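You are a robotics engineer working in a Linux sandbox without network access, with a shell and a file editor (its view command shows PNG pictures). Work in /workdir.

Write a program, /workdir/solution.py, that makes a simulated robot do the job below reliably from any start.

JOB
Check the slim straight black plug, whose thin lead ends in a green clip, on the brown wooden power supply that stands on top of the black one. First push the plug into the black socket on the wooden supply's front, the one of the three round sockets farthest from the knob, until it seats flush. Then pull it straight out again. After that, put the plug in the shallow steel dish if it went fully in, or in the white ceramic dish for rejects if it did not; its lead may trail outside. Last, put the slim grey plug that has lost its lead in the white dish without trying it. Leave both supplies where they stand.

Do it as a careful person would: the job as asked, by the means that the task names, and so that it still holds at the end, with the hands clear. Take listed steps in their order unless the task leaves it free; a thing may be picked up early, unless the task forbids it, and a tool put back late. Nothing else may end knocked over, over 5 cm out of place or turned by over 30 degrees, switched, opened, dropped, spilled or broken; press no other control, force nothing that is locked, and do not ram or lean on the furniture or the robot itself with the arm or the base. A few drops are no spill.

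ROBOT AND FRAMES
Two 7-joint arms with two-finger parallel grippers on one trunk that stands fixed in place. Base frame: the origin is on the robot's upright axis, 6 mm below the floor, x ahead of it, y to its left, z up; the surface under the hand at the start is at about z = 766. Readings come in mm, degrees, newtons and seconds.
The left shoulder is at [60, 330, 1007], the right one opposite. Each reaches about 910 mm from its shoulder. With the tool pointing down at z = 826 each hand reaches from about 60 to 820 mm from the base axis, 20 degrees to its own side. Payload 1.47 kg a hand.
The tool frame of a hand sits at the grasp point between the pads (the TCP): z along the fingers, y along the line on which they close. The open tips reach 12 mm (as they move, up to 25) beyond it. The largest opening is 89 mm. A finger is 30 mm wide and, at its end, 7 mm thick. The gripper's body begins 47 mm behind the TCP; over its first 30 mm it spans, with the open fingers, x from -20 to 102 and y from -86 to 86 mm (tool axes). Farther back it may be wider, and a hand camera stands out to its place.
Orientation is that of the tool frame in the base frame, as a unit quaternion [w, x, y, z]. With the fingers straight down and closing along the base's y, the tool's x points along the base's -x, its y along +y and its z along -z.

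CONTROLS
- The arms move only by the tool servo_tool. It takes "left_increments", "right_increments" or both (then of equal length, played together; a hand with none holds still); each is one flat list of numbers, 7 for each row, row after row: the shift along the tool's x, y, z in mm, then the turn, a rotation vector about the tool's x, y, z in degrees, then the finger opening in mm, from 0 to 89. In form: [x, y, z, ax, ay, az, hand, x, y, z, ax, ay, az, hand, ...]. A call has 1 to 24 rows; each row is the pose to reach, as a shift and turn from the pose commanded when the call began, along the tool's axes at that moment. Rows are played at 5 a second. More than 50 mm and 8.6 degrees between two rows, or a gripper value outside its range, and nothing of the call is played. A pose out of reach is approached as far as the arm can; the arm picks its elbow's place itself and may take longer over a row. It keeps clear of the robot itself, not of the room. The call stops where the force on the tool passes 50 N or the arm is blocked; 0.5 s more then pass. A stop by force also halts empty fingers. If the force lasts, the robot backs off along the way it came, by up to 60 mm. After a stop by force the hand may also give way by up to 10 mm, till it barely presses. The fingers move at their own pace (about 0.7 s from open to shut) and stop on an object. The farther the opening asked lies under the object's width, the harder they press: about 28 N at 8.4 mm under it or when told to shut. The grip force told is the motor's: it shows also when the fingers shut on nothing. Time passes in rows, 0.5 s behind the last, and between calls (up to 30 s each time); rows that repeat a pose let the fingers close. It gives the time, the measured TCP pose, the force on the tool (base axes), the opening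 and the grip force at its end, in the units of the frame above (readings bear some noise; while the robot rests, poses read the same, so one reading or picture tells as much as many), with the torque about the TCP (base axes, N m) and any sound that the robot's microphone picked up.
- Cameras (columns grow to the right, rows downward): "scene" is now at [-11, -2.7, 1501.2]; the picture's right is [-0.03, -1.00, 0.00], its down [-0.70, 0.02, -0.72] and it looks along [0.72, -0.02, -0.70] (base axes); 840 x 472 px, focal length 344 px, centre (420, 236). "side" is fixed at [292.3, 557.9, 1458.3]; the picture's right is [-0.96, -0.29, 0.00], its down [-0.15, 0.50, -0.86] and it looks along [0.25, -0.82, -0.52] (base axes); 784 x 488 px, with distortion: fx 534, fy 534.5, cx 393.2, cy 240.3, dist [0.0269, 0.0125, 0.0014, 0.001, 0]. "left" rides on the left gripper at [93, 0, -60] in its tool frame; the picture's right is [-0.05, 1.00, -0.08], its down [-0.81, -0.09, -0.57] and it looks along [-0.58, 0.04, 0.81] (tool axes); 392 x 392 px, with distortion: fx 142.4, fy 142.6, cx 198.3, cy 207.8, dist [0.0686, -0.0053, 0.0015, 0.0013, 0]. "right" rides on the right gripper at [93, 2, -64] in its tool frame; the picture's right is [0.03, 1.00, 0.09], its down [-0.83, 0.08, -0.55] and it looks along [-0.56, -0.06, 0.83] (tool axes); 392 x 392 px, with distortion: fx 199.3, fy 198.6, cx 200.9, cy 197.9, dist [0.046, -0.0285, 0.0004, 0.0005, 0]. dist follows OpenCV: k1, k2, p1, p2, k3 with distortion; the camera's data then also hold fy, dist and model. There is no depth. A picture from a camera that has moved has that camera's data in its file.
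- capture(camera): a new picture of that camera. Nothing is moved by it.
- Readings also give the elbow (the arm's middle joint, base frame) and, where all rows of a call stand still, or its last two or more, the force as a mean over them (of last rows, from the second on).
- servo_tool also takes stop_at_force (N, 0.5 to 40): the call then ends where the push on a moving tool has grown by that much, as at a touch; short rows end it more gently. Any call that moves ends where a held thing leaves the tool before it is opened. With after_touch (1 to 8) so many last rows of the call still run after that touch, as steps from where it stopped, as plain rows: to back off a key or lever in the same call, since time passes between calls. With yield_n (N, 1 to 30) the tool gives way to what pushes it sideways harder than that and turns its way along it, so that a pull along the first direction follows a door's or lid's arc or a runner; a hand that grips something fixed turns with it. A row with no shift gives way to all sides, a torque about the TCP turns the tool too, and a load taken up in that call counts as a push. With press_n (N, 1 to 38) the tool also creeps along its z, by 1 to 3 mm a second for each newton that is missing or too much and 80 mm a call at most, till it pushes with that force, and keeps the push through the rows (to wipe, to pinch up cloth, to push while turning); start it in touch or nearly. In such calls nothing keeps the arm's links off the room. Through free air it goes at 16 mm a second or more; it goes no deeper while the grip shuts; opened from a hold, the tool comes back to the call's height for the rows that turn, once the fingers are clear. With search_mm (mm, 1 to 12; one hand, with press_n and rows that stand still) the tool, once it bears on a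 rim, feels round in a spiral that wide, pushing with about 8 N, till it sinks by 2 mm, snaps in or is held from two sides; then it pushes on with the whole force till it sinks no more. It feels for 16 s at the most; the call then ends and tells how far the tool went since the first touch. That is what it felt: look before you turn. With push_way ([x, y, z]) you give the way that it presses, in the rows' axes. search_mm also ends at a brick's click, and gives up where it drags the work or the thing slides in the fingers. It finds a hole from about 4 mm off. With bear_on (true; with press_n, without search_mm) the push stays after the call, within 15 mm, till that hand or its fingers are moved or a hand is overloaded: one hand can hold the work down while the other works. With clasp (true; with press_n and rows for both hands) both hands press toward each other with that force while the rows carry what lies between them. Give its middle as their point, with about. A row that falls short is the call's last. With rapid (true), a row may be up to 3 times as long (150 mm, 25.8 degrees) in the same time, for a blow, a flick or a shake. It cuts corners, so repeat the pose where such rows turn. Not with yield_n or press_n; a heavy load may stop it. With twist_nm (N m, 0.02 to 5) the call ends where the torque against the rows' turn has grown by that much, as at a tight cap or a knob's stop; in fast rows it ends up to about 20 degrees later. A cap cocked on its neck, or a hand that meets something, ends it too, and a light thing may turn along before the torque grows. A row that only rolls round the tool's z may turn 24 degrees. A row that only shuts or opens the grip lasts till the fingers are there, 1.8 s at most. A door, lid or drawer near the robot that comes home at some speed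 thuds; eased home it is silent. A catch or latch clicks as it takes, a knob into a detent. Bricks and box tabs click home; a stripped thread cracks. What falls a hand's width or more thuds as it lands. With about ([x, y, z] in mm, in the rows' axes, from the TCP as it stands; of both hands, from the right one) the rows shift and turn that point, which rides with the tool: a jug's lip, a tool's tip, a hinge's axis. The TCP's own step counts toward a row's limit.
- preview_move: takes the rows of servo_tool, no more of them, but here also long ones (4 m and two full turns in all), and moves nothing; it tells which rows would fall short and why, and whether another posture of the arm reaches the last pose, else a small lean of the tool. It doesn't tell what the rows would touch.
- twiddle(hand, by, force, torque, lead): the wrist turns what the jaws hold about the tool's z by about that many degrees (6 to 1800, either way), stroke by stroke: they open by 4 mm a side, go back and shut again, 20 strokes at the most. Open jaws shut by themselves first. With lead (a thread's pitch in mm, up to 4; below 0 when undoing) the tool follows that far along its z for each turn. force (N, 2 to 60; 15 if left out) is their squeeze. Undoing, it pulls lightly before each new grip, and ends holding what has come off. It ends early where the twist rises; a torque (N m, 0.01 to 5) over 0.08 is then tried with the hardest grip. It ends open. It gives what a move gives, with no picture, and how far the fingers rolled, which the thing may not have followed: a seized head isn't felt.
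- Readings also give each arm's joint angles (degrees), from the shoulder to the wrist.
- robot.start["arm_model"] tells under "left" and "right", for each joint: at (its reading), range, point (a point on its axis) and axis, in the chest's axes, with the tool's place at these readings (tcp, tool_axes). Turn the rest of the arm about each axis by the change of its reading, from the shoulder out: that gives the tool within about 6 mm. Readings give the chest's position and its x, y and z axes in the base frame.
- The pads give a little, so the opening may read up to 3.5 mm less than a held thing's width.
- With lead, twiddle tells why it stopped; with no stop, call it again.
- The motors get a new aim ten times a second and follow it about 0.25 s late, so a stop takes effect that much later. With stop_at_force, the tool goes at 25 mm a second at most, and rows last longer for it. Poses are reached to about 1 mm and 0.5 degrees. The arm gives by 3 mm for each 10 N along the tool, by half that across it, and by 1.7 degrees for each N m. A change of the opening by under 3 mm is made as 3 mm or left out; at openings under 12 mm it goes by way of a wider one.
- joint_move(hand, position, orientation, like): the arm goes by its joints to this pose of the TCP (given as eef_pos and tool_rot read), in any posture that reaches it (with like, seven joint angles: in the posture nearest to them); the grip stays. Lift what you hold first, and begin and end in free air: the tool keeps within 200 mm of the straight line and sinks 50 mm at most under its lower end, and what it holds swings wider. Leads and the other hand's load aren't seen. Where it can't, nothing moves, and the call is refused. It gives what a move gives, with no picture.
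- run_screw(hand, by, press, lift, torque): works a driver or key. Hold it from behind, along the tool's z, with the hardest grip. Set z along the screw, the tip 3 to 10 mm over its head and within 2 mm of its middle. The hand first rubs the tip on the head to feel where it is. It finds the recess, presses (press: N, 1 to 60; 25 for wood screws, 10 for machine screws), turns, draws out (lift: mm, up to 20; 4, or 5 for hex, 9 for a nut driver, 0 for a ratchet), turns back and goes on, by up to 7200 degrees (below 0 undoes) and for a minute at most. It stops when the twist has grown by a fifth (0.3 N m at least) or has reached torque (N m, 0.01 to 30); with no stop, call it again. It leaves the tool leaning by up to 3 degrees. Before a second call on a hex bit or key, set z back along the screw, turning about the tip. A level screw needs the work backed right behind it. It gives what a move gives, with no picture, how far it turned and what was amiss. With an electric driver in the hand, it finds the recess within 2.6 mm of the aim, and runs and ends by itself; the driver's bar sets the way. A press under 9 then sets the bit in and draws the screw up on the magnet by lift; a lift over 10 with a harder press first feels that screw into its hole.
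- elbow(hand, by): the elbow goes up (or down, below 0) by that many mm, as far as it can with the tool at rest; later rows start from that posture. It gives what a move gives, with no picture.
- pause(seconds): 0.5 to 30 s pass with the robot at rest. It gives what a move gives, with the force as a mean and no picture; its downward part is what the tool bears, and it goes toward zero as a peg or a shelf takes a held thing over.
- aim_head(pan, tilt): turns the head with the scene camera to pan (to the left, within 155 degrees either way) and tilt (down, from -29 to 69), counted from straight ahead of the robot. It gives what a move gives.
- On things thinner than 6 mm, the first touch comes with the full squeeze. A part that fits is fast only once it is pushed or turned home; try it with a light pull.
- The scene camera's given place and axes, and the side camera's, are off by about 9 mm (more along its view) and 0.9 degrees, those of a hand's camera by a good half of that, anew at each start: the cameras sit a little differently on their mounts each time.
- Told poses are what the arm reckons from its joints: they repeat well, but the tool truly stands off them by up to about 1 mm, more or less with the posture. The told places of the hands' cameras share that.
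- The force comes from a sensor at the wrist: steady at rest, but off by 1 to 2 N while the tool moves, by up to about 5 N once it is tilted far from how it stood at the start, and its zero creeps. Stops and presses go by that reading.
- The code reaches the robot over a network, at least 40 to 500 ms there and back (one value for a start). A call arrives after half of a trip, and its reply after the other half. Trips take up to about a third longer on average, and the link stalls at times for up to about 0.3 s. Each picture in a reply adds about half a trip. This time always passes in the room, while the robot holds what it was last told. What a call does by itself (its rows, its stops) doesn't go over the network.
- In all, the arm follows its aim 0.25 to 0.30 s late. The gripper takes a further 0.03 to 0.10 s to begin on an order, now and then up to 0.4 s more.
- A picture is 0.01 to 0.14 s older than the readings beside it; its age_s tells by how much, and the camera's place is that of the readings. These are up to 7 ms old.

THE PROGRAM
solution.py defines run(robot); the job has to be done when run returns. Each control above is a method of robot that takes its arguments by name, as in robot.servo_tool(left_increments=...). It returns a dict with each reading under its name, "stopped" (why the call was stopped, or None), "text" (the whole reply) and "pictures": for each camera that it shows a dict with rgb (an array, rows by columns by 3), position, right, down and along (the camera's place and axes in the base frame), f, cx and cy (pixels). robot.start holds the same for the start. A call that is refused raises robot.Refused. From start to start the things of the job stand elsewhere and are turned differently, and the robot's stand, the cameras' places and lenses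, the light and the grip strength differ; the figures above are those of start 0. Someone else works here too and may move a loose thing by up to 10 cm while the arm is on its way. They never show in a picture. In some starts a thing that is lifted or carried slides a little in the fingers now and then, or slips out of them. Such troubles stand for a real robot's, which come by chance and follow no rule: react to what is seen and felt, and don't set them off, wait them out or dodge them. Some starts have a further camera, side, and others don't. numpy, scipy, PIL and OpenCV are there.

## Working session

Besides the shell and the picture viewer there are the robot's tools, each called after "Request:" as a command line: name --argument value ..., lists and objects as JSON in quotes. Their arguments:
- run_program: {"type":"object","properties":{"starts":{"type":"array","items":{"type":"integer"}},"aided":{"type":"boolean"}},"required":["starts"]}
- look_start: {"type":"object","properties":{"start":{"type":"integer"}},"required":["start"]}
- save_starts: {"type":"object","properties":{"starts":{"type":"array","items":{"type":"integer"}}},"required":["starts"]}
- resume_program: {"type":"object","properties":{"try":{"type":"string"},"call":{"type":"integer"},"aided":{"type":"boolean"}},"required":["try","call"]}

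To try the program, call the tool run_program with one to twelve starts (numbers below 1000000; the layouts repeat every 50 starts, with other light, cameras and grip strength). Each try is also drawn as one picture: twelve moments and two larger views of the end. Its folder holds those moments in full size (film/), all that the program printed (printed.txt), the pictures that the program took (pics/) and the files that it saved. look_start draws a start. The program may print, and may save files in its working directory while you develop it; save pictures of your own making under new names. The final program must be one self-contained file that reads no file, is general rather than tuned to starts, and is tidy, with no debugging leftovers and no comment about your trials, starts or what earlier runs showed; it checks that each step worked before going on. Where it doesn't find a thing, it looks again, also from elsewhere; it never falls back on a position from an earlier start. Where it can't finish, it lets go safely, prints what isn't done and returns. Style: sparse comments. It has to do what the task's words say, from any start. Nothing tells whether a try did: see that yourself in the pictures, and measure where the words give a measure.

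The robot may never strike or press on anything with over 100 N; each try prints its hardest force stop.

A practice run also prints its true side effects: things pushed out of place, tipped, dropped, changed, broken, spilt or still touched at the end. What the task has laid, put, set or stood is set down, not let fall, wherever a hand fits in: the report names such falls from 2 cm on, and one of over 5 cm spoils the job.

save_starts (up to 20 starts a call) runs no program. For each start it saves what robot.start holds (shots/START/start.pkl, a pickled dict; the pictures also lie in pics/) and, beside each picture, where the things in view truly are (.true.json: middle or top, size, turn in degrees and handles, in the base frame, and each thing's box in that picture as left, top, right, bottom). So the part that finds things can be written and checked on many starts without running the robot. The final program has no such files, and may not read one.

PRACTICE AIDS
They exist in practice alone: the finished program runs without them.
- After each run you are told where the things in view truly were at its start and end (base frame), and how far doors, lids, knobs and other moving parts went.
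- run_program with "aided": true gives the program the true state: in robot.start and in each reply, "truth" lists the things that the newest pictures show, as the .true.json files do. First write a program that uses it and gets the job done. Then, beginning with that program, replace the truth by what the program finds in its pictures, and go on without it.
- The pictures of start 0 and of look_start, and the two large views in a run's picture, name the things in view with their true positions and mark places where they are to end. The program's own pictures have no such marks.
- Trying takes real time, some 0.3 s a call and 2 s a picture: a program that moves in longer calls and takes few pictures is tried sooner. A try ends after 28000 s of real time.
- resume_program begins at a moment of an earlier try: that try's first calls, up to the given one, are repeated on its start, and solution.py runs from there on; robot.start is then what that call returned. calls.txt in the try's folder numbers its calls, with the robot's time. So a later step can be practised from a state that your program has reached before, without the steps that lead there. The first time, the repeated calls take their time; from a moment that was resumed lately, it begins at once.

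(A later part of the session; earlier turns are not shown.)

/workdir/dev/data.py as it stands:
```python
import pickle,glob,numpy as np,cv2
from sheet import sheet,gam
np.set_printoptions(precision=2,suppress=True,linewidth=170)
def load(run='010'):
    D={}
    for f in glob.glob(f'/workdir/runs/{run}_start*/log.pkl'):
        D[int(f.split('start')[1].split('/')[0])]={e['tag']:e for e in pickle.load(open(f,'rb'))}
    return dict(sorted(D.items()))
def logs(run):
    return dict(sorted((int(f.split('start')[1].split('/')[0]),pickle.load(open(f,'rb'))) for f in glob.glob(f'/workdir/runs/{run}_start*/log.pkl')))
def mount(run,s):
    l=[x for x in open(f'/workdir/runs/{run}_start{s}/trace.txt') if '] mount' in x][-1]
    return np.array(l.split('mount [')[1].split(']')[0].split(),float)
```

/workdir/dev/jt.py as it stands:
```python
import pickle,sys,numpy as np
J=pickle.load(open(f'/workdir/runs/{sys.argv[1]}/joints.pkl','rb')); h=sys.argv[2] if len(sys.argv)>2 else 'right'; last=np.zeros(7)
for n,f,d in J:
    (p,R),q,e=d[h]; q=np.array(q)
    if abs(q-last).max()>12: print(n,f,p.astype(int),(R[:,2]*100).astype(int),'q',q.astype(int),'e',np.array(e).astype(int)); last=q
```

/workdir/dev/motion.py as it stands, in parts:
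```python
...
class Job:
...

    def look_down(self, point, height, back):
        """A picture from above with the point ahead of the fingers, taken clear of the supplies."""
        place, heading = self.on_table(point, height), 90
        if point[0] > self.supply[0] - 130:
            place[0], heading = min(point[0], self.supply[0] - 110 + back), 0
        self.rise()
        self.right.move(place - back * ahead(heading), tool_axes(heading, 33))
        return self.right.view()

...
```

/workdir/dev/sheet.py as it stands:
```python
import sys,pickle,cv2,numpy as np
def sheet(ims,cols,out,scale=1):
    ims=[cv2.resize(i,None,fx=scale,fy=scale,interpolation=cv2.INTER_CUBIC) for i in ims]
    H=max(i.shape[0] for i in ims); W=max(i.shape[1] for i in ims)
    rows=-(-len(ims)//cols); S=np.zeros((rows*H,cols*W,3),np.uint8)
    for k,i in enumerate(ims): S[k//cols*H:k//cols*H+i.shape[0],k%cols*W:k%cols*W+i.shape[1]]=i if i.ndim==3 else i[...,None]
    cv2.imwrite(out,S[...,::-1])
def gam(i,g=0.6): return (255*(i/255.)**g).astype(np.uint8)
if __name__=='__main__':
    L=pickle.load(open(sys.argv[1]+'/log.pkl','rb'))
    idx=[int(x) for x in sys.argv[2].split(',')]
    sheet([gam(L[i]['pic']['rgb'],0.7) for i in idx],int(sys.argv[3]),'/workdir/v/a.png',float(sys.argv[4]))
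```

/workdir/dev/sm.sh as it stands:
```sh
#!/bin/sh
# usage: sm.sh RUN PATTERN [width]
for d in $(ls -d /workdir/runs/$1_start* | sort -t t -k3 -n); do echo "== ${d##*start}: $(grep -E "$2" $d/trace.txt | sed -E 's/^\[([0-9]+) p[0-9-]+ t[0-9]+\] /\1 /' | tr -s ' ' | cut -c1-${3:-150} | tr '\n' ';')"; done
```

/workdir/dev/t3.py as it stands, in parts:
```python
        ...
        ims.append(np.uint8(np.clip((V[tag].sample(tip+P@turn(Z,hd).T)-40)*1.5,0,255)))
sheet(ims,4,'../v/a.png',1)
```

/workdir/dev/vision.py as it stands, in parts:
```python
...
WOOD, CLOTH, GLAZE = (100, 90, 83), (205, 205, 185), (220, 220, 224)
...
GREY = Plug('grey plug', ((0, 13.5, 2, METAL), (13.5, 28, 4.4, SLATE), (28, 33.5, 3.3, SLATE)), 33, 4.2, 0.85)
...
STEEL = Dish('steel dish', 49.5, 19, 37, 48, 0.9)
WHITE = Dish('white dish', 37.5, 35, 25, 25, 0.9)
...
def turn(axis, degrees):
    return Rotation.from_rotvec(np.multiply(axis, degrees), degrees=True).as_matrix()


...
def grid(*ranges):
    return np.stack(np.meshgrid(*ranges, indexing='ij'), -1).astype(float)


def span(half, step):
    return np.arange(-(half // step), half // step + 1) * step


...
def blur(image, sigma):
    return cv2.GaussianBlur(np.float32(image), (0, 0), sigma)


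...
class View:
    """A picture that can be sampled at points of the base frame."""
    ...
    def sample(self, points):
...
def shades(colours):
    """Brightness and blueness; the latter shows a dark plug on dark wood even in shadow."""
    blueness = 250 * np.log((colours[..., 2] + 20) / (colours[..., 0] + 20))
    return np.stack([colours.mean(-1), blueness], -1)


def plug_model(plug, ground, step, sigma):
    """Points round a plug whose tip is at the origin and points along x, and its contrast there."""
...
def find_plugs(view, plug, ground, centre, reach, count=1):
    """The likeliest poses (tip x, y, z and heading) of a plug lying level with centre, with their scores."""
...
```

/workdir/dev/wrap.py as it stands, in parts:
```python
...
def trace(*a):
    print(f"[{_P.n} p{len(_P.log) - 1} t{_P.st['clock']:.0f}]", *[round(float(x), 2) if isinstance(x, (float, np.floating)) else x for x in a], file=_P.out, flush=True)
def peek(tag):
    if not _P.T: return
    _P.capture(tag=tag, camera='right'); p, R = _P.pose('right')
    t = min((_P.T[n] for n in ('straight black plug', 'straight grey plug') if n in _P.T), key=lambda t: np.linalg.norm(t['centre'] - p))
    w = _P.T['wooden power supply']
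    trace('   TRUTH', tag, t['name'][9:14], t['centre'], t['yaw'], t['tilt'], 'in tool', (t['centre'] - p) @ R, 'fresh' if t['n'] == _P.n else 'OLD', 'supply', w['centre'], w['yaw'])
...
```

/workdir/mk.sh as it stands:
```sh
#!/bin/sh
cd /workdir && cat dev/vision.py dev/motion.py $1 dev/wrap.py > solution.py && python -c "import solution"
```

Request:
run_program --starts '[3,4,12,19,10,11,13,14]' --aided true

```text
start 3: the program ran to its end; ended at 211 s after 140 calls; force stops 0; side effects: none; picture: runs/016_start3/film.png
truly, at the start (base frame, mm): straight black plug middle [483.0, -79.0, 774.0], turned -4.0 degrees; wooden power supply middle [813.0, -147.0, 943.0], turned -96.0 degrees; steel parts dish middle [416.0, -127.0, 779.0], turned -97.0 degrees; straight grey plug middle [425.0, 19.0, 774.0], turned -89.0 degrees; white solvent dish middle [283.0, 115.0, 787.0], turned 154.0 degrees
truly, at the end (base frame, mm): straight black plug middle [415.0, -128.0, 778.0], turned 7.0 degrees; wooden power supply middle [814.0, -147.0, 943.0], turned -97.0 degrees; steel parts dish middle [416.0, -127.0, 779.0], turned -97.0 degrees; straight grey plug middle [286.0, 118.0, 778.0], turned 180.0 degrees; white solvent dish middle [283.0, 115.0, 787.0], turned 154.0 degrees; thin green-clip lead middle [476.0, -178.0, 775.0]; test pin lead middle [601.0, 144.0, 772.0]; yellow test pin middle [568.0, 244.0, 774.0], turned 145.0 degrees; green test clip middle [386.0, -282.0, 775.0], turned -144.0 degrees; flux tub middle [634.0, -64.0, 786.0], turned -84.0 degrees; usb test socket middle [582.0, 269.0, 774.0], turned 170.0 degrees
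truly, parts that move: wooden supply switch turns from -12 (shut) to 12 (open) degrees: -12 at the start, -12 to -12 on the way, -12 at the end; wooden supply knob turns from -135 (shut) to 135 (open) degrees: -135 at the start, -135 to -135 on the way, -135 at the end; voltage knob turns from -135 (shut) to 135 (open) degrees: -135 at the start, -135 to -135 on the way, -135 at the end; iron temperature wheel turns from -125 (shut) to 125 (open) degrees: 25 at the start, 25 to 25 on the way, 25 at the end; dc supply switch turns from -12 (shut) to 12 (open) degrees: -12 at the start, -12 to -12 on the way, -12 at the end; tweezer leaf turns from 0 (shut) to 3 (open) degrees: 3.2 at the start, 3.2 to 3.2 on the way, 3.2 at the end; nipper handle turns from 0 (shut) to 30 (open) degrees: 29.8 at the start, 29.8 to 29.8 on the way, 29.8 at the end
Setback: the grey plug is no longer where it was

start 4: the program ran to its end; ended at 459 s after 269 calls; force stops 0; side effects: none; picture: runs/016_start4/film.png
truly, at the start (base frame, mm): straight black plug middle [467.0, -64.0, 755.0], turned -5.0 degrees; wooden power supply middle [793.0, -138.0, 924.0], turned -95.0 degrees; steel parts dish middle [359.0, -205.0, 760.0], turned 111.0 degrees; straight grey plug middle [421.0, 33.0, 755.0], turned -102.0 degrees; white solvent dish middle [342.0, 102.0, 768.0], turned 7.0 degrees; wooden supply switch middle [699.0, -170.0, 939.0], turned to -12.0 degrees (shut -12.0, open 12.0); thin green-clip lead middle [392.0, -223.0, 757.0]; wooden supply knob middle [696.0, -172.0, 911.0], turned to -135.0 degrees (shut -135.0, open 135.0)
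truly, at the end (base frame, mm): straight black plug middle [358.0, -206.0, 760.0], turned 4.0 degrees; wooden power supply middle [794.0, -138.0, 924.0], turned -96.0 degrees; steel parts dish middle [359.0, -205.0, 760.0], turned 111.0 degrees; straight grey plug middle [344.0, 104.0, 759.0], turned 0.0 degrees; white solvent dish middle [342.0, 102.0, 768.0], turned 7.0 degrees; flux tub middle [575.0, -7.0, 767.0], turned -107.0 degrees; black supply lead middle [672.0, 2.0, 755.0]; red supply lead middle [673.0, -22.0, 756.0]; lead junction block middle [666.0, 88.0, 757.0], turned 107.0 degrees; test pin lead middle [589.0, 156.0, 753.0]; angled black plug middle [703.0, -92.0, 764.0], turned -95.0 degrees; iron temperature wheel middle [612.0, -175.0, 769.0], turned to 25.0 degrees (shut -125.0, open 125.0); angled red plug middle [701.0, -121.0, 764.0], turned -95.0 degrees; voltage knob middle [699.0, -154.0, 802.0], turned to -135.0 degrees (shut -135.0, open 135.0); dc supply switch middle [700.0, -154.0, 772.0], turned to -12.0 degrees (shut -12.0, open 12.0); wooden supply knob middle [697.0, -171.0, 911.0], turned to -135.0 degrees (shut -135.0, open 135.0)
truly, parts that move: wooden supply switch turns from -12 (shut) to 12 (open) degrees: -12 at the start, -12 to -12 on the way, -12 at the end; wooden supply knob turns from -135 (shut) to 135 (open) degrees: -135 at the start, -135 to -135 on the way, -135 at the end; iron temperature wheel turns from -125 (shut) to 125 (open) degrees: 25 at the start, 25 to 25 on the way, 25 at the end; voltage knob turns from -135 (shut) to 135 (open) degrees: -135 at the start, -135 to -135 on the way, -135 at the end; dc supply switch turns from -12 (shut) to 12 (open) degrees: -12 at the start, -12 to -12 on the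 way, -12 at the end; tweezer leaf turns from 0 (shut) to 3 (open) degrees: 3.2 at the start, 3.2 to 3.2 on the way, 3.2 at the end; nipper handle turns from 0 (shut) to 30 (open) degrees: 29.8 at the start, 29.8 to 29.8 on the way, 29.8 at the end
Setback: the grey plug is not in the white dish
Setback: the grey plug was not found
Setback: the grey plug was not found
Setback: the grey plug was not found
Setback: the grey plug was not found
Setback: the grey plug was not found
(plug))
                               ~~~~~~~~~~~^^^^^^
  File "solution.py", line 555, in locate
    raise Setback(f'the {thing.name} was not found')
<run_path>.Setback: the grey plug was not found

start 12: the program ran to its end; ended at 174 s after 113 calls; force stops 0; side effects: none; picture: runs/016_start12/film.png
truly, at the start (base frame, mm): straight black plug middle [566.0, -36.0, 756.0], turned 1.0 degrees; wooden power supply middle [898.0, -75.0, 925.0], turned -89.0 degrees; steel parts dish middle [369.0, 126.0, 761.0], turned 60.0 degrees; straight grey plug middle [495.0, 39.0, 756.0], turned -73.0 degrees; white solvent dish middle [593.0, 56.0, 769.0], turned 171.0 degrees; thin green-clip lead middle [487.0, -184.0, 753.0]
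truly, at the end (base frame, mm): straight black plug middle [369.0, 125.0, 761.0], turned 0.0 degrees; wooden power supply middle [898.0, -75.0, 925.0], turned -89.0 degrees; steel parts dish middle [369.0, 126.0, 761.0], turned 60.0 degrees; straight grey plug middle [591.0, 58.0, 760.0], turned 0.0 degrees; white solvent dish middle [593.0, 56.0, 769.0], turned 171.0 degrees; wooden supply switch middle [807.0, -117.0, 940.0], turned to -12.0 degrees (shut -12.0, open 12.0); wooden supply knob middle [805.0, -119.0, 912.0], turned to -135.0 degrees (shut -135.0, open 135.0); flux tub middle [718.0, 24.0, 768.0], turned -101.0 degrees; thin green-clip lead middle [456.0, -57.0, 756.0]; iron temperature wheel middle [721.0, -131.0, 770.0], turned to 25.0 degrees (shut -125.0, open 125.0); red supply lead middle [766.0, 28.0, 757.0]; black supply lead middle [762.0, 51.0, 756.0]; voltage knob middle [806.0, -101.0, 802.0], turned to -135.0 degrees (shut -135.0, open 135.0); angled black plug middle [804.0, -38.0, 765.0], turned -89.0 degrees; angled red plug middle [804.0, -68.0, 765.0], turned -89.0 degrees; soldering iron middle [782.0, -131.0, 764.0], turned 2.0 degrees
truly, parts that move: wooden supply switch turns from -12 (shut) to 12 (open) degrees: -12 at the start, -12 to -12 on the way, -12 at the end; wooden supply knob turns from -135 (shut) to 135 (open) degrees: -135 at the start, -135 to -135 on the way, -135 at the end; voltage knob turns from -135 (shut) to 135 (open) degrees: -135 at the start, -135 to -135 on the way, -135 at the end; iron temperature wheel turns from -125 (shut) to 125 (open) degrees: 25 at the start, 25 to 25 on the way, 25 at the end; dc supply switch turns from -12 (shut) to 12 (open) degrees: -12 at the start, -12 to -12 on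 the way, -12 at the end; nipper handle turns from 0 (shut) to 30 (open) degrees: 29.8 at the start, 29.8 to 29.8 on the way, 29.8 at the end; tweezer leaf turns from 0 (shut) to 3 (open) degrees: 3.2 at the start, 3.2 to 3.2 on the way, 3.2 at the end

start 19: the program ran to its end; ended at 206 s after 123 calls; force stops 0; side effects: none; picture: runs/016_start19/film.png
truly, at the start (base frame, mm): straight black plug middle [535.0, -150.0, 774.0], turned -7.0 degrees; wooden power supply middle [858.0, -233.0, 943.0], turned -97.0 degrees; steel parts dish middle [417.0, -398.0, 779.0], turned 174.0 degrees; straight grey plug middle [493.0, -61.0, 773.0], turned -109.0 degrees; white solvent dish middle [423.0, -38.0, 787.0], turned 77.0 degrees
truly, at the end (base frame, mm): straight black plug middle [419.0, -399.0, 778.0], turned 9.0 degrees; wooden power supply middle [860.0, -230.0, 943.0], turned -94.0 degrees; steel parts dish middle [417.0, -398.0, 779.0], turned 174.0 degrees; straight grey plug middle [424.0, -36.0, 777.0], turned 0.0 degrees; white solvent dish middle [423.0, -38.0, 787.0], turned 77.0 degrees; green test clip middle [414.0, -334.0, 774.0], turned -148.0 degrees; flux tub middle [666.0, -144.0, 786.0], turned -64.0 degrees; iron temperature wheel middle [676.0, -265.0, 788.0], turned to 25.0 degrees (shut -125.0, open 125.0); wooden supply switch middle [766.0, -264.0, 958.0], turned to -12.0 degrees (shut -12.0, open 12.0); test pin lead middle [663.0, 67.0, 771.0]; wooden supply knob middle [764.0, -266.0, 930.0], turned to -135.0 degrees (shut -135.0, open 135.0); thin green-clip lead middle [473.0, -401.0, 776.0]; black supply lead middle [739.0, -91.0, 773.0]; red supply lead middle [742.0, -114.0, 776.0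]; lead junction block middle [738.0, -4.0, 775.0], turned 105.0 degrees; angled black plug middle [767.0, -186.0, 783.0], turned -94.0 degrees
truly, parts that move: wooden supply switch turns from -12 (shut) to 12 (open) degrees: -12 at the start, -12 to -12 on the way, -12 at the end; wooden supply knob turns from -135 (shut) to 135 (open) degrees: -135 at the start, -135 to -135 on the way, -135 at the end; voltage knob turns from -135 (shut) to 135 (open) degrees: -135 at the start, -135 to -135 on the way, -135 at the end; iron temperature wheel turns from -125 (shut) to 125 (open) degrees: 25 at the start, 25 to 25 on the way, 25 at the end; dc supply switch turns from -12 (shut) to 12 (open) degrees: -12 at the start, -12 to -12 on the way, -12 at the end; tweezer leaf turns from 0 (shut) to 3 (open) degrees: 3.2 at the start, 3.2 to 3.2 on the way, 3.2 at the end; nipper handle turns from 0 (shut) to 30 (open) degrees: 29.8 at the start, 29.8 to 29.8 on the way, 29.8 at the end

start 10: the program ran to its end; ended at 187 s after 114 calls; force stops 0; side effects: none; picture: runs/016_start10/film.png
truly, at the start (base frame, mm): straight black plug middle [508.0, -49.0, 762.0], turned -3.0 degrees; wooden power supply middle [839.0, -115.0, 932.0], turned -96.0 degrees; steel parts dish middle [396.0, -234.0, 768.0], turned 164.0 degrees; straight grey plug middle [438.0, 38.0, 762.0], turned -91.0 degrees; white solvent dish middle [298.0, 135.0, 775.0], turned -98.0 degrees
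truly, at the end (base frame, mm): straight black plug middle [394.0, -235.0, 767.0], turned 7.0 degrees; wooden power supply middle [840.0, -116.0, 932.0], turned -96.0 degrees; steel parts dish middle [392.0, -233.0, 768.0], turned 164.0 degrees; straight grey plug middle [294.0, 135.0, 766.0], turned 0.0 degrees; white solvent dish middle [298.0, 135.0, 775.0], turned -98.0 degrees; green test clip middle [376.0, -187.0, 763.0], turned -153.0 degrees; test pin lead middle [624.0, 175.0, 760.0]; flux tub middle [611.0, -91.0, 774.0], turned -130.0 degrees; thin green-clip lead middle [439.0, -251.0, 765.0]; yellow test pin middle [591.0, 274.0, 762.0], turned 146.0 degrees
truly, parts that move: wooden supply switch turns from -12 (shut) to 12 (open) degrees: -12 at the start, -12 to -12 on the way, -12 at the end; wooden supply knob turns from -135 (shut) to 135 (open) degrees: -135 at the start, -135 to -135 on the way, -135 at the end; voltage knob turns from -135 (shut) to 135 (open) degrees: -135 at the start, -135 to -135 on the way, -135 at the end; iron temperature wheel turns from -125 (shut) to 125 (open) degrees: 25 at the start, 25 to 25 on the way, 25 at the end; dc supply switch turns from -12 (shut) to 12 (open) degrees: -12 at the start, -12 to -12 on the way, -12 at the end; nipper handle turns from 0 (shut) to 30 (open) degrees: 29.8 at the start, 29.8 to 29.8 on the way, 29.8 at the end; tweezer leaf turns from 0 (shut) to 3 (open) degrees: 3.2 at the start, 3.2 to 3.2 on the way, 3.2 at the end

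start 11: the program ran to its end; ended at 500 s after 258 calls; force stops 0; side effects: none; picture: runs/016_start11/film.png
truly, at the start (base frame, mm): straight black plug middle [473.0, 13.0, 756.0], turned 5.0 degrees; wooden power supply middle [806.0, -3.0, 926.0], turned -85.0 degrees; steel parts dish middle [405.0, -173.0, 761.0], turned -34.0 degrees; straight grey plug middle [405.0, 107.0, 756.0], turned -89.0 degrees; white solvent dish middle [285.0, 188.0, 769.0], turned 113.0 degrees; wooden supply switch middle [719.0, -51.0, 941.0], turned to -12.0 degrees (shut -12.0, open 12.0); wooden supply knob middle [717.0, -53.0, 912.0], turned to -135.0 degrees (shut -135.0, open 135.0)
truly, at the end (base frame, mm): straight black plug middle [402.0, -176.0, 761.0], turned 6.0 degrees; wooden power supply middle [807.0, -3.0, 926.0], turned -84.0 degrees; steel parts dish middle [405.0, -173.0, 761.0], turned -34.0 degrees; straight grey plug middle [286.0, 190.0, 760.0], turned 0.0 degrees; white solvent dish middle [285.0, 188.0, 769.0], turned 113.0 degrees; test pin lead middle [555.0, 252.0, 754.0]; flux tub middle [538.0, -22.0, 768.0], turned -99.0 degrees; lead junction block middle [642.0, 198.0, 758.0], turned 117.0 degrees; black supply lead middle [662.0, 114.0, 756.0]; red supply lead middle [668.0, 91.0, 757.0]; yellow test pin middle [507.0, 346.0, 756.0], turned 154.0 degrees; black crocodile clip middle [556.0, 345.0, 756.0], turned -141.0 degrees; usb test lead middle [614.0, 326.0, 762.0]; crocodile lead middle [623.0, 315.0, 753.0]; angled black plug middle [709.0, 27.0, 765.0], turned -84.0 degrees; black hook lead middle [628.0, 324.0, 754.0]
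truly, parts that move: wooden supply switch turns from -12 (shut) to 12 (open) degrees: -12 at the start, -12 to -12 on the way, -12 at the end; wooden supply knob turns from -135 (shut) to 135 (open) degrees: -135 at the start, -135 to -135 on the way, -135 at the end; voltage knob turns from -135 (shut) to 135 (open) degrees: -135 at the start, -135 to -135 on the way, -135 at the end; dc supply switch turns from -12 (shut) to 12 (open) degrees: -12 at the start, -12 to -12 on the way, -12 at the end; iron temperature wheel turns from -125 (shut) to 125 (open) degrees: 25 at the start, 25 to 25 on the way, 25 at the end; nipper handle turns from 0 (shut) to 30 (open) degrees: 29.8 at the start, 29.8 to 29.8 on the way, 29.8 at the end; tweezer leaf turns from 0 (shut) to 3 (open) degrees: 3.2 at the start, 3.2 to 3.2 on the way, 3.2 at the end; pump plunger slides from 0 (shut) to 40 (open) mm: -0 at the start, -0 to -0 on the way, -0 at the end
Setback: the grey plug is no longer where it was
Setback: the grey plug is not in the white dish
Setback: the grey plug was not found
Setback: the grey plug was not found
Setback: the grey plug was not found
Setback: the grey plug was not found
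(plug))
                               ~~~~~~~~~~~^^^^^^
  File "solution.py", line 555, in locate
    raise Setback(f'the {thing.name} was not found')
<run_path>.Setback: the grey plug was not found

start 13: the program ran to its end; ended at 310 s after 187 calls; force stops 0; side effects: none; picture: runs/016_start13/film.png
truly, at the start (base frame, mm): straight black plug middle [498.0, -69.0, 756.0], turned 0.0 degrees; wooden power supply middle [831.0, -116.0, 925.0], turned -93.0 degrees; steel parts dish middle [342.0, -37.0, 761.0], turned -116.0 degrees; straight grey plug middle [433.0, 28.0, 756.0], turned -81.0 degrees; white solvent dish middle [448.0, 116.0, 769.0], turned 169.0 degrees
truly, at the end (base frame, mm): straight black plug middle [341.0, -39.0, 760.0], turned 11.0 degrees; wooden power supply middle [835.0, -117.0, 925.0], turned -94.0 degrees; steel parts dish middle [342.0, -37.0, 761.0], turned -116.0 degrees; straight grey plug middle [449.0, 117.0, 760.0], turned 0.0 degrees; white solvent dish middle [448.0, 116.0, 769.0], turned 169.0 degrees; thin green-clip lead middle [451.0, -125.0, 757.0]; test pin lead middle [602.0, 161.0, 753.0]; flux tub middle [638.0, -51.0, 768.0], turned -95.0 degrees; lead junction block middle [684.0, 99.0, 757.0], turned 112.0 degrees; yellow test pin middle [563.0, 259.0, 755.0], turned 149.0 degrees; black supply lead middle [696.0, 14.0, 756.0]; red supply lead middle [699.0, -9.0, 757.0]; wooden supply switch middle [741.0, -151.0, 940.0], turned to -12.0 degrees (shut -12.0, open 12.0); black crocodile clip middle [611.0, 254.0, 756.0], turned -146.0 degrees; usb test socket middle [576.0, 285.0, 755.0], turned 173.0 degrees; wooden supply knob middle [739.0, -153.0, 912.0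], turned to -135.0 degrees (shut -135.0, open 135.0)
truly, parts that move: wooden supply switch turns from -12 (shut) to 12 (open) degrees: -12 at the start, -12 to -12 on the way, -12 at the end; wooden supply knob turns from -135 (shut) to 135 (open) degrees: -135 at the start, -135 to -135 on the way, -135 at the end; iron temperature wheel turns from -125 (shut) to 125 (open) degrees: 25 at the start, 25 to 25 on the way, 25 at the end; voltage knob turns from -135 (shut) to 135 (open) degrees: -135 at the start, -135 to -135 on the way, -135 at the end; dc supply switch turns from -12 (shut) to 12 (open) degrees: -12 at the start, -12 to -12 on the way, -12 at the end; nipper handle turns from 0 (shut) to 30 (open) degrees: 29.8 at the start, 29.8 to 29.8 on the way, 29.8 at the end
Setback: the black plug did not go fully in

start 14: the program ran to its end; ended at 151 s after 102 calls; force stops 0; side effects: wood plug black is still touched; picture: runs/016_start14/film.png
truly, at the start (base frame, mm): straight black plug middle [474.0, -17.0, 770.0], turned 0.0 degrees; wooden power supply middle [804.0, -63.0, 939.0], turned -90.0 degrees; steel parts dish middle [285.0, -63.0, 775.0], turned 37.0 degrees; straight grey plug middle [404.0, 76.0, 769.0], turned -88.0 degrees; white solvent dish middle [365.0, 147.0, 782.0], turned -96.0 degrees
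truly, at the end (base frame, mm): straight black plug middle [284.0, -126.0, 844.0], turned 4.0 degrees; wooden power supply middle [805.0, -63.0, 939.0], turned -90.0 degrees; steel parts dish middle [285.0, -63.0, 775.0], turned 37.0 degrees; straight grey plug middle [404.0, 76.0, 769.0], turned -88.0 degrees; white solvent dish middle [365.0, 147.0, 782.0], turned -96.0 degrees; thin green-clip lead middle [386.0, -137.0, 789.0]; green test clip middle [382.0, -227.0, 770.0], turned -145.0 degrees; flux tub middle [544.0, -39.0, 782.0], turned -51.0 degrees; transistor heat sink middle [302.0, -426.0, 768.0], turned -109.0 degrees; iron temperature wheel middle [627.0, -115.0, 784.0], turned to 25.0 degrees (shut -125.0, open 125.0); small transformer middle [353.0, -515.0, 772.0], turned -82.0 degrees; black meter lead middle [676.0, -180.0, 768.0]; soldering iron middle [687.0, -117.0, 777.0], turned 0.0 degrees; large screwdriver middle [713.0, -376.0, 776.0], turned -15.0 degrees; wooden supply knob middle [711.0, -105.0, 926.0], turned to -135.0 degrees (shut -135.0, open 135.0); tweezer leaf middle [705.0, -182.0, 774.0], turned to 3.2 degrees (shut 0.0, open 3.0)
truly, parts that move: wooden supply switch turns from -12 (shut) to 12 (open) degrees: -12 at the start, -12 to -12 on the way, -12 at the end; wooden supply knob turns from -135 (shut) to 135 (open) degrees: -135 at the start, -135 to -135 on the way, -135 at the end; iron temperature wheel turns from -125 (shut) to 125 (open) degrees: 25 at the start, 25 to 25 on the way, 25 at the end; voltage knob turns from -135 (shut) to 135 (open) degrees: -135 at the start, -135 to -135 on the way, -135 at the end; dc supply switch turns from -12 (shut) to 12 (open) degrees: -12 at the start, -12 to -12 on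 the way, -12 at the end; nipper handle turns from 0 (shut) to 30 (open) degrees: 29.8 at the start, 29.8 to 29.8 on the way, 29.8 at the end; tweezer leaf turns from 0 (shut) to 3 (open) degrees: 3.2 at the start, 3.2 to 3.2 on the way, 3.2 at the end
Setback: the right hand did not reach [286. -86. 851.]
Setback: the right hand did not reach [285. -86. 851.]
Setback: the right hand did not reach [284. -86. 851.]
Setback: the right hand did not reach [284. -86. 851.]
Setback: the right hand did not reach [284. -86. 851.]
Setback: the right hand did not reach [284. -86. 851.]
^^^^^^^^^^^^^^^^^^^^
  File "solution.py", line 393, in go
    raise Setback(f'the {self.side} hand did not reach {np.round(place)}')
<run_path>.Setback: the right hand did not reach [284. -86. 851.]
```

```bash
cd /workdir && dev/sm.sh 016 "SETBACK|Error|rest|unwound|turned down|clashes|grasps|stopped|heard: [^sp]" 110
```

```text
== 3: 14 rest [ 1.2 -25.2 9.9 137.7 20.9 63.3 -78.8];15 unwound [-85.3 65.3 121.9 134.8 -44.8 78.7 -22.7];23 clashes 1;23 grasps 85.62 [0, 0, 0];41 clashes 0;87 turned down [-43.7 67.9 103.2 107.5 -68.9 85.8 22.6];103 rest [-81.5 70.7 122. 134.1 -48.9 83. -19.3];105 grasps 0.09 [0, 0, 0];108 SETBACK the grey plug is no longer where it was;110 rest [-75.8 77.9 122.8 132.9 -54. 89.8 -15. ];116 grasps 0.06 [0, 1, 2];
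== 4: 14 rest [ 77.1 -45.2 -52.1 137.2 -25. 65.1 -39.8];15 unwound [-85.2 65.3 122. 134.8 -44.9 78.7 -22.5];23 clashes 0;49 >> servo_tool the right tool went since the first touch: [9.6, -2.3, 0.0] | stopped in row 4 (right hand): ;72 turned down [-46.9 64.4 100.7 113.2 -66.3 80. 23.8];88 rest [-84.5 66.6 121.8 134.8 -45.9 79.6 -21.9];90 grasps -12.72 [0, 0, 0];113 SETBACK the grey plug is not in the white dish;115 rest [-84.1 66.3 121.9 134.2 -45.4 79.8 -22.3];145 SETBACK the grey plug was not found;146 rest [-74.4 79.9 123.4 133. -55.5 91.5 -13.6];176 SETBACK the grey plug was not found;177 rest [-73.5 82.5 123.7 132.6 -56.4 93.4 -12.7];207 SETBACK the grey plug was not found;208 rest [-83.3 68.5 121.8 134.5 -47.2 81.3 -20.6];238 SETBACK the grey plug was not found;239 rest [-88. 61.2 122. 135.2 -41.5 75.8 -26. ];269 SETBACK the grey plug was not found;
== 10: 14 rest [ 22.1 -25.4 -8.3 138. 11.9 61.4 -70.8];15 unwound [-85.5 65.2 122. 134.8 -44.6 78.6 -22.9];23 clashes 0;72 turned down [-36.3 66.5 96.6 101.2 -69.6 82.2 22. ];88 rest [-84.9 65.9 121.6 134.8 -45.3 79. -22.3];90 grasps -1.38 [0, 0, 0];
== 11: 14 rest [ -3.6 -25.9 14.2 137.6 22.8 63.9 -80. ];15 unwound [-85.2 65.1 122.1 134.8 -44.8 78.8 -22.8];23 clashes 0;49 >> servo_tool the right tool went since the first touch: [7.8, -4.8, 1.2] | stopped in row 4 (right hand): ;81 turned down [-29.6 66.8 97.6 101.8 -70.6 83.3 29.5];97 rest [-83.2 68. 122. 134.5 -47.2 81.2 -20.9];99 grasps 0.91 [0, 0, 0];102 SETBACK the grey plug is no longer where it was;104 rest [-77.4 76. 122.8 133.4 -52.9 88. -15.9];110 grasps 9.65 [0, 0, 0];133 SETBACK the grey plug is not in the white dish;135 rest [-77.8 75.8 122.4 133.4 -52.4 87.5 -16.6];165 SETBACK the grey plug was not found;166 rest [-79.3 74.3 122.2 133.7 -51.2 86. -17.4];196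 SETBACK the grey plug was not found;197 rest [-76.8 77.9 122.7 133.5 -53.8 89.2 -15.3];227 SETBACK the grey plug was not found;228 rest [-75.2 79.8 123.3 133.2 -55. 91.2 -14.1];258 SETBACK the grey plug was not found;
== 12: 14 rest [-24. -29.3 30.8 136.3 31.8 69. -87.5];15 unwound [-84.9 65.3 121.8 134.4 -44.7 78.9 -22.8];23 clashes 0;67 turned down [-14.6 33.6 50.7 90.9 -26.8 58.5 -3.6];83 rest [-99.1 48.7 125.5 136.8 -29.1 66.9 -36.5];85 grasps 17.08 [0, 0, 0];
== 13: 14 rest [ 44.7 -28.4 -27.7 137.8 0.5 60.5 -61. ];15 unwound [-85.1 65.3 122. 134.6 -44.9 78.8 -22.7];23 clashes 0;83 turned down [-31.8 22. 62.7 111.3 -21.8 50.1 -4.4];90 SETBACK the black plug did not go fully in;92 clashes 0;144 turned down [ 1.7 13.2 25.5 109.3 -3.5 49.3 -16.8];160 rest [ -8.6 -26.4 18.5 137.5 24.9 64.7 -81.9];161 unwound [-85.1 65.4 121.8 134.7 -44.9 78.8 -22.8];163 grasps 8.43 [0, 0, 0];
== 14: 14 rest [-26.7 -30.4 33. 136.5 33.2 69.5 -88.5];15 unwound [-85.1 65.3 121.9 134.6 -44.7 78.9 -22.8];23 clashes 0;49 >> servo_tool the right tool went since the first touch: [7.7, -2.6, -1.8] | stopped in row 4 (right hand):;72 turned down [-35.8 65.6 99.7 105.1 -68.6 83.6 27.4];77 SETBACK the right hand did not reach [286. -86. 851.];82 SETBACK the right hand did not reach [285. -86. 851.];87 SETBACK the right hand did not reach [284. -86. 851.];92 SETBACK the right hand did not reach [284. -86. 851.];97 SETBACK the right hand did not reach [284. -86. 851.];102 SETBACK the right hand did not reach [284. -86. 851.];
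== 19: 14 rest [ 42.3 -27.6 -25.5 137.9 2. 60.1 -62.4];15 unwound [-85.2 65.5 121.9 134.9 -45. 78.5 -22.7];23 clashes 0;81 turned down [-53.8 33.5 79.7 108.8 -34.2 58.8 -6.9];97 rest [-100.1 47. 126.4 136.5 -27.6 66.8 -37.3];99 grasps -19.36 [0, 0, 0];
```

```bash
cd /workdir
for s in 19 13; do echo "== $s"; awk '/left press/{f=1} f{print} /turned down/{if(f)exit}' runs/016_start$s/trace.txt | sed -E 's/^\[([0-9]+) p[0-9-]+ t[0-9]+\] /\1 /' | tr -s ' ' | cut -c1-150; done; grep gripped runs/016_start13/trace.txt | tr -s ' '; dev/sm.sh 016 "in dish|over dish|close|set down" 80
```

```text
== 19
40 left press 21.46 [ 1.6 -0.5 21.4] [-1.75 0.37 3.22]
41 TRUTH carried black [685.0, -171.0, 925.0] -95.0 90 in tool [-4.99 -0.57 31.95] fresh supply [858.0, -233.0, 943.0] -97.0
44 refit [ 777.89 -180.59 925.11 -5.69] 0.65
48 in 1.78 [0. 0.2 0.2]
49 >> servo_tool the right tool went since the first touch: [1.1, -0.1, -1.2]
49 search 12.09 [-6.6 0.8 7.8]
50 push [-32.91 -16.56 13.59] [-8.5 0.7 8.1] [ 7.5 -2.2 20.3]
51 push [-32.73 -16.34 13.59] [-10.6 0.3 8.6] [ 7.9 -2.2 20.4]
52 push [-32.54 -16.22 13.59] [-15. -0.1 9.7] [ 8.6 -2.6 20.3]
53 push [-32.37 -15.9 13.49] [-17.4 -0.5 10.4] [ 9.2 -2.4 20.5]
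54 push [-32.09 -15.67 13.49] [-19.7 -0.9 11. ] [ 9.5 -2.4 20.4]
55 push [-31.91 -15.45 13.49] [-21.8 -0.4 11.1] [ 9.9 -2.8 20.2]
56 push [-31.41 -15.4 13.59] [-23.6 -0.7 11.4] [10.5 -2.8 20.3]
57 push [-30.37 -14.8 13.49] [-24. -0.6 11.2] [10.8 -2.9 20.3]
58 push [-29.1 -14.37 13.09] [-24.6 0. 10. ] [11.3 -3.1 20.3]
59 push [-28.45 -13.9 12.99] [-25.7 0.7 10.1] [12. -3.5 20.2]
60 push [-28.36 -13.79 12.99] [-28. 0.4 10.6] [12.6 -3.7 20.1]
61 >> servo_tool heard: snap
61 push [-27.87 -12.64 13.19] [-30. 1.6 11.1] [11.9 -2. 20.2]
62 push [-27.58 -12.51 13.19] [-32.2 1.4 11.1] [12.3 -2. 20.2]
63 TRUTH pushed black [769.0, -178.0, 925.0] -97.0 91 in tool [-4.71 0.15 26.42] fresh supply [860.0, -231.0, 944.0] -97.0
64 pull 17.32 [-25.2 1.9 9.9]
65 pull 17.48 [-18.5 2.5 8.8]
66 pull 17.51 [-11.3 3.6 7.3]
67 pull 17.68 [-4. 4.2 6. ]
68 pull 17.29 [2.4 5. 4.3]
69 pull 16.4 [7.5 5.2 3.5]
70 pull 15.87 [13.5 6.4 2.7]
71 pull 13.97 [14.4 5. 3. ]
72 >> servo_tool heard: pop
72 pull 5.41 [3.2 2.9 2.9]
73 pull 1.53 [0.1 0.5 0. ]
74 pull -1.3 [0.1 0.6 0. ]
75 pull -3.92 [0.2 0.5 0.2]
81 turned down [-53.8 33.5 79.7 108.8 -34.2 58.8 -6.9]
== 13
40 left press 23.68 [-3.3 2.2 24.3] [0.58 0.94 4.06]
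41 TRUTH carried black [655.0, -67.0, 908.0] -91.0 91 in tool [-4.26 0.39 33.29] fresh supply [831.0, -116.0, 925.0] -93.0
44 refit [747.94 -68.97 907.14 -2.28] 0.64
48 in 1.01 [-0.9 -0.3 0. ]
49 >> servo_tool the right tool went since the first touch: [1.0, -2.5, -0.4]
49 search 11.51 [-11.7 1.8 12.2]
50 push [-34.82 -18.73 14.36] [-13.8 1.2 12.7] [-0.5 -0.4 23.2]
51 push [-34.63 -18.62 14.36] [-16. 0.3 13.4] [ 0.1 -0.6 23. ]
52 push [-34.43 -18.52 14.36] [-18.2 0. 13.7] [ 0.7 -0.6 23. ]
53 push [-34.24 -18.41 14.26] [-20.3 -0.7 14.4] [ 1.3 -0.7 22.9]
54 push [-33.94 -18.3 14.26] [-22.2 -0.4 14.8] [ 2.1 -1.1 22.8]
55 push [-32.47 -17.54 14.16] [-23.6 -0.7 14.6] [ 2.5 -1.3 22.9]
56 push [-31.28 -17.19 13.66] [-24.1 -0.7 14.1] [ 3.2 -1.3 22.6]
57 push [-30.6 -16.66 13.66] [-24.6 -0.2 13.6] [ 3.2 -1.5 22.7]
58 push [-29.62 -16.32 13.46] [-24.7 -0.7 13.6] [ 3.9 -1.7 22.8]
59 push [-28.72 -16.09 13.16] [-25.2 0.4 13.5] [ 4.5 -1.9 22.5]
60 push [-28.23 -15.97 13.16] [-27. -0.3 13.9] [ 5. -2. 22.4]
61 push [-27.15 -15.42 13.06] [-27.7 -0.2 14. ] [ 5.6 -2.1 22.4]
62 push [-26.95 -15.32 13.06] [-29.7 -0.9 14.7] [ 6.4 -2.4 22.2]
63 push [-26.65 -15.3 13.06] [-33.6 -1. 15.2] [ 7.4 -2.9 21.8]
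64 TRUTH pushed black [740.0, -70.0, 906.0] -92.0 93 in tool [-5.1 0.88 26.86] fresh supply [834.0, -118.0, 925.0] -93.0
65 pull 19.74 [-27.1 1.1 13.8]
66 pull 19.9 [-19. 2.4 12.3]
67 pull 19.89 [-11.8 4.6 10.6]
68 pull 19.62 [-5.7 6.4 9.3]
69 pull 19.37 [-0.3 8.2 7.5]
70 pull 17.91 [2.8 9. 7.3]
71 pull 16.19 [4.6 8.4 5.8]
72 pull 13.47 [6.4 8.1 6.3]
73 pull 9.07 [-0.1 -0.1 0.2]
74 pull 5.58 [-0.2 -0.2 0.3]
75 pull 3.18 [-0.2 -0.2 0.2]
76 pull -0.52 [-0.2 0.1 0.2]
77 pull -3.33 [ 0. -0.3 0.4]
83 turned down [-31.8 22. 62.7 111.3 -21.8 50.1 -4.4]
[32 p10 t58] TRUTH gripped black [498.0, -68.0, 756.0] 0.0 90 in tool [-3.32 -0.14 33.95] fresh supply [831.0, -116.0, 925.0] -93.0
[101 p18 t177] TRUTH gripped black [497.0, -75.0, 756.0] 0.0 93 in tool [-4.35 0.19 32.36] fresh supply [834.0, -118.0, 925.0] -93.0
[171 p30 t286] TRUTH gripped grey [433.0, 28.0, 756.0] -81.0 90 in tool [ 0.97 -0.25 20.9 ] fresh supply [835.0, -117.0, 925.0] -94.0
== 3: 26 close black plug [485.63 -61.14 773.06 87.03] 0.57;37 set down [ 0.31 -0.05 1.64];45 close black plug [504.92 -40.66 773.06 78.09] 0.75;91 over dish [-1. 0. 0.] 0.89;95 set down [ 0.57 -0.16 2.32];101 in dish black plug steel dish 1.52 0.89;108 close grey plug [436.2 33.4 772.86 353.51] 0.68;119 close grey plug [349.68 80.82 772.86 -0.08] 0.86;129 over dish [-1. -0.5 0. ] 0.61;133 set down [ 0.2 -0.19 3.44];139 in dish grey plug white dish 4.88 0.69;
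== 4: 27 close black plug [470.23 -42.55 754.24 85.38] 0.71;76 over dish [ 0.5 -0.5 0. ] 0.78;80 set down [-0.1 0.51 1.56];86 in dish black plug steel dish 2.38 0.87;93 close grey plug [435.31 30.28 754.04 347.69] 0.86;103 over dish [-0.5 2. 0. ] 0.89;107 set down [-0.33 -0.36 2.86];113 in dish grey plug white dish 2.29 0.57;
== 10: 27 close black plug [509.37 -27.6 762.39 86.42] 0.76;76 over dish [-0.5 3. 0. ] 0.78;80 set down [ 0.1 -0.23 -1.16];86 in dish black plug steel dish 1.63 0.88;93 close grey plug [453.46 37.39 762.19 -1.56] 0.86;103 over dish [-0.5 3. 0. ] 0.7;107 set down [0.4 0.25 1.41];113 in dish grey plug white dish 4.77 0.64;
== 11: 27 close black plug [469.95 34.72 755.99 95.58] 0.81;85 over dish [3. 1. 0.] 0.81;89 set down [-0.4 -0.04 2.56];95 in dish black plug steel dish 2.02 0.91;102 close grey plug [414.31 124.59 755.79 353.28] 0.57;113 close grey plug [497.69 126.11 755.79 8.98] 0.87;123 over dish [-0.5 0. 0. ] 0.96;127 set down [0.05 0.2 1.51];133 in dish grey plug white dish 3.42 0.5;
== 12: 27 close black plug [564.67 -14.43 755.61 91.57] 0.75;71 over dish [-1. 0. 0.] 0.73;75 set down [-0.5 -0.28 2.14];81 in dish black plug steel dish 2.02 0.86;88 close grey plug [508.56 44.29 755.41 16.85] 0.9;102 over dish [-1. 1.5 0. ] 0.46;106 set down [0. 0.55 2.49];112 in dish grey plug white dish 4.49 0.67;
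== 13: 27 close black plug [498.96 -47.48 755.7 89. ] 0.79;88 set down [ 0.23 -0.41 0.37];96 close black plug [496.31 -53.83 755.7 93.17] 0.81;148 over dish [ 0. -0.5 0. ] 0.85;152 set down [-0.22 -0.49 1.36];158 in dish black plug steel dish 1.87 0.86;166 close grey plug [448.45 29.6 755.5 8.32] 0.9;176 over dish [-1. 2.5 0. ] 0.94;180 set down [0.49 0.73 1.9 ];186 in dish grey plug white dish 1.74 0.7;
== 14: 27 close black plug [474.01 4.02 768.5 89.81] 0.81;
== 19: 27 close black plug [ 537.71 -128.46 773.74 83.05] 0.74;85 over dish [0. 2. 0.] 0.74;89 set down [ 0.9 -0.03 -0.45];95 in dish black plug steel dish 2.9 0.86;102 close grey plug [508.33 -66.57 773.54 340.65] 0.89;112 over dish [0.5 3. 0. ] 0.85;116 set down [-0.45 0.64 1.36];122 in dish grey plug white dish 10.84 0.62;
```

```bash
cd /workdir/dev && cat > t5.py <<'EOF'
from data import *; from vision import *
ims=[]; S=[]
for run in ('014','016'):
  for s,l in logs(run).items():
    m=mount(run,s); V=lambda e: View(e['pic'],e['R'][1]@m); got={}
    for e in l:
        T=e['T']
        if 'look_down' not in e['tag']: continue
        for n,d in (('white solvent dish',WHITE),('steel parts dish',STEEL)):
            c=np.array(T[n]['centre'])-[0,0,d.height/2]; off=e['R'][0]-c
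            if abs(off[0])<10 and -95<off[1]<-55 and off[2]<130:
                g=T['straight grey plug']; inn=np.linalg.norm(np.array(g['centre'])-c)<25
                got[d.name[:5],bool(inn)]=(V(e),c,g)
    out=[]
    for k,(v,c,g) in sorted(got.items()):
        p,q=find_plugs(v,GREY,GLAZE,c+[0,0,6.7],30)[0]
        P=grid(span(34,.5),span(34,.5),[0])[:,:,0]; b=blur(shades(v.sample(c+[0,0,6.7]+P)),5)[np.linalg.norm(P,axis=-1)<22]
        out.append(f'{k} {q:.2f} blue {b[:,1].max()-np.median(b[:,1]):.0f}')
        if k[1]:
            pts,_=plug_model(GREY,GLAZE,.5,.5); a=v.sample(p[:3]+pts@turn(Z,p[3]).T); ims.append(np.uint8(a)); S.append(a)
    print(run,s,' | '.join(out))
A=np.mean(S,0); print(A[[2,16,36,66]][:,[0,6,10,14,16,18,22,26,32]].round().astype(int).reshape(4,-1))
sheet(ims+[np.uint8(A)],16,'../v/a.png',3)
EOF
python t5.py
```

```text
014 0 ('steel', False) 0.58 blue 5 | ('white', False) 0.34 blue 3 | ('white', True) 0.72 blue 31
014 2 ('steel', False) 0.61 blue 7 | ('white', False) 0.46 blue 3 | ('white', True) 0.68 blue 29
014 3 ('steel', False) 0.60 blue 8 | ('white', False) 0.39 blue 2 | ('white', True) 0.70 blue 30
014 4 ('steel', False) 0.58 blue 4
014 5 ('steel', False) 0.57 blue 7 | ('white', False) 0.44 blue 1 | ('white', True) 0.65 blue 31
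014 6 ('steel', False) 0.67 blue 24
014 7 ('steel', False) 0.57 blue 3
014 8 ('steel', False) 0.58 blue 6 | ('white', False) 0.49 blue 2 | ('white', True) 0.69 blue 31
014 9 ('steel', False) 0.62 blue 12 | ('white', True) 0.56 blue 27
014 12 ('steel', False) 0.58 blue 9
014 16 ('steel', False) 0.55 blue 5 | ('white', False) 0.46 blue 2 | ('white', True) 0.57 blue 33
014 19 ('steel', False) 0.56 blue 3
016 3 ('steel', False) 0.59 blue 7 | ('white', False) 0.42 blue 2 | ('white', True) 0.70 blue 30
016 4 ('steel', False) 0.58 blue 4 | ('white', False) 0.47 blue 1 | ('white', True) 0.63 blue 27
016 10 ('steel', False) 0.56 blue 3 | ('white', False) 0.47 blue 1 | ('white', True) 0.64 blue 33
016 11 ('steel', False) 0.59 blue 4 | ('white', False) 0.48 blue 10 | ('white', True) 0.56 blue 28
016 12 ('steel', False) 0.58 blue 9 | ('white', False) 0.39 blue 3 | ('white', True) 0.68 blue 31
016 13 ('steel', False) 0.59 blue 8 | ('white', False) 0.40 blue 1 | ('white', True) 0.71 blue 33
016 14 ('steel', False) 0.41 blue 2
016 19 ('steel', False) 0.55 blue 3 | ('white', False) 0.43 blue 1 | ('white', True) 0.62 blue 30
[[201 205 216 194 197 208 182 186 197 186 188 200 195 198 209 192 194 206 181 185 196 184 187 199 191 194 206]
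 [198 202 213 185 189 202 156 162 186 164 171 202 169 176 207 169 176 206 157 163 188 174 178 193 189 193 203]
 [195 198 209 171 175 190 151 157 184 164 171 203 167 175 207 169 177 209 153 159 189 171 176 192 189 192 202]
 [197 200 210 192 196 206 195 198 209 190 193 204 190 193 204 189 192 203 192 195 206 193 197 208 197 201 212]]
```

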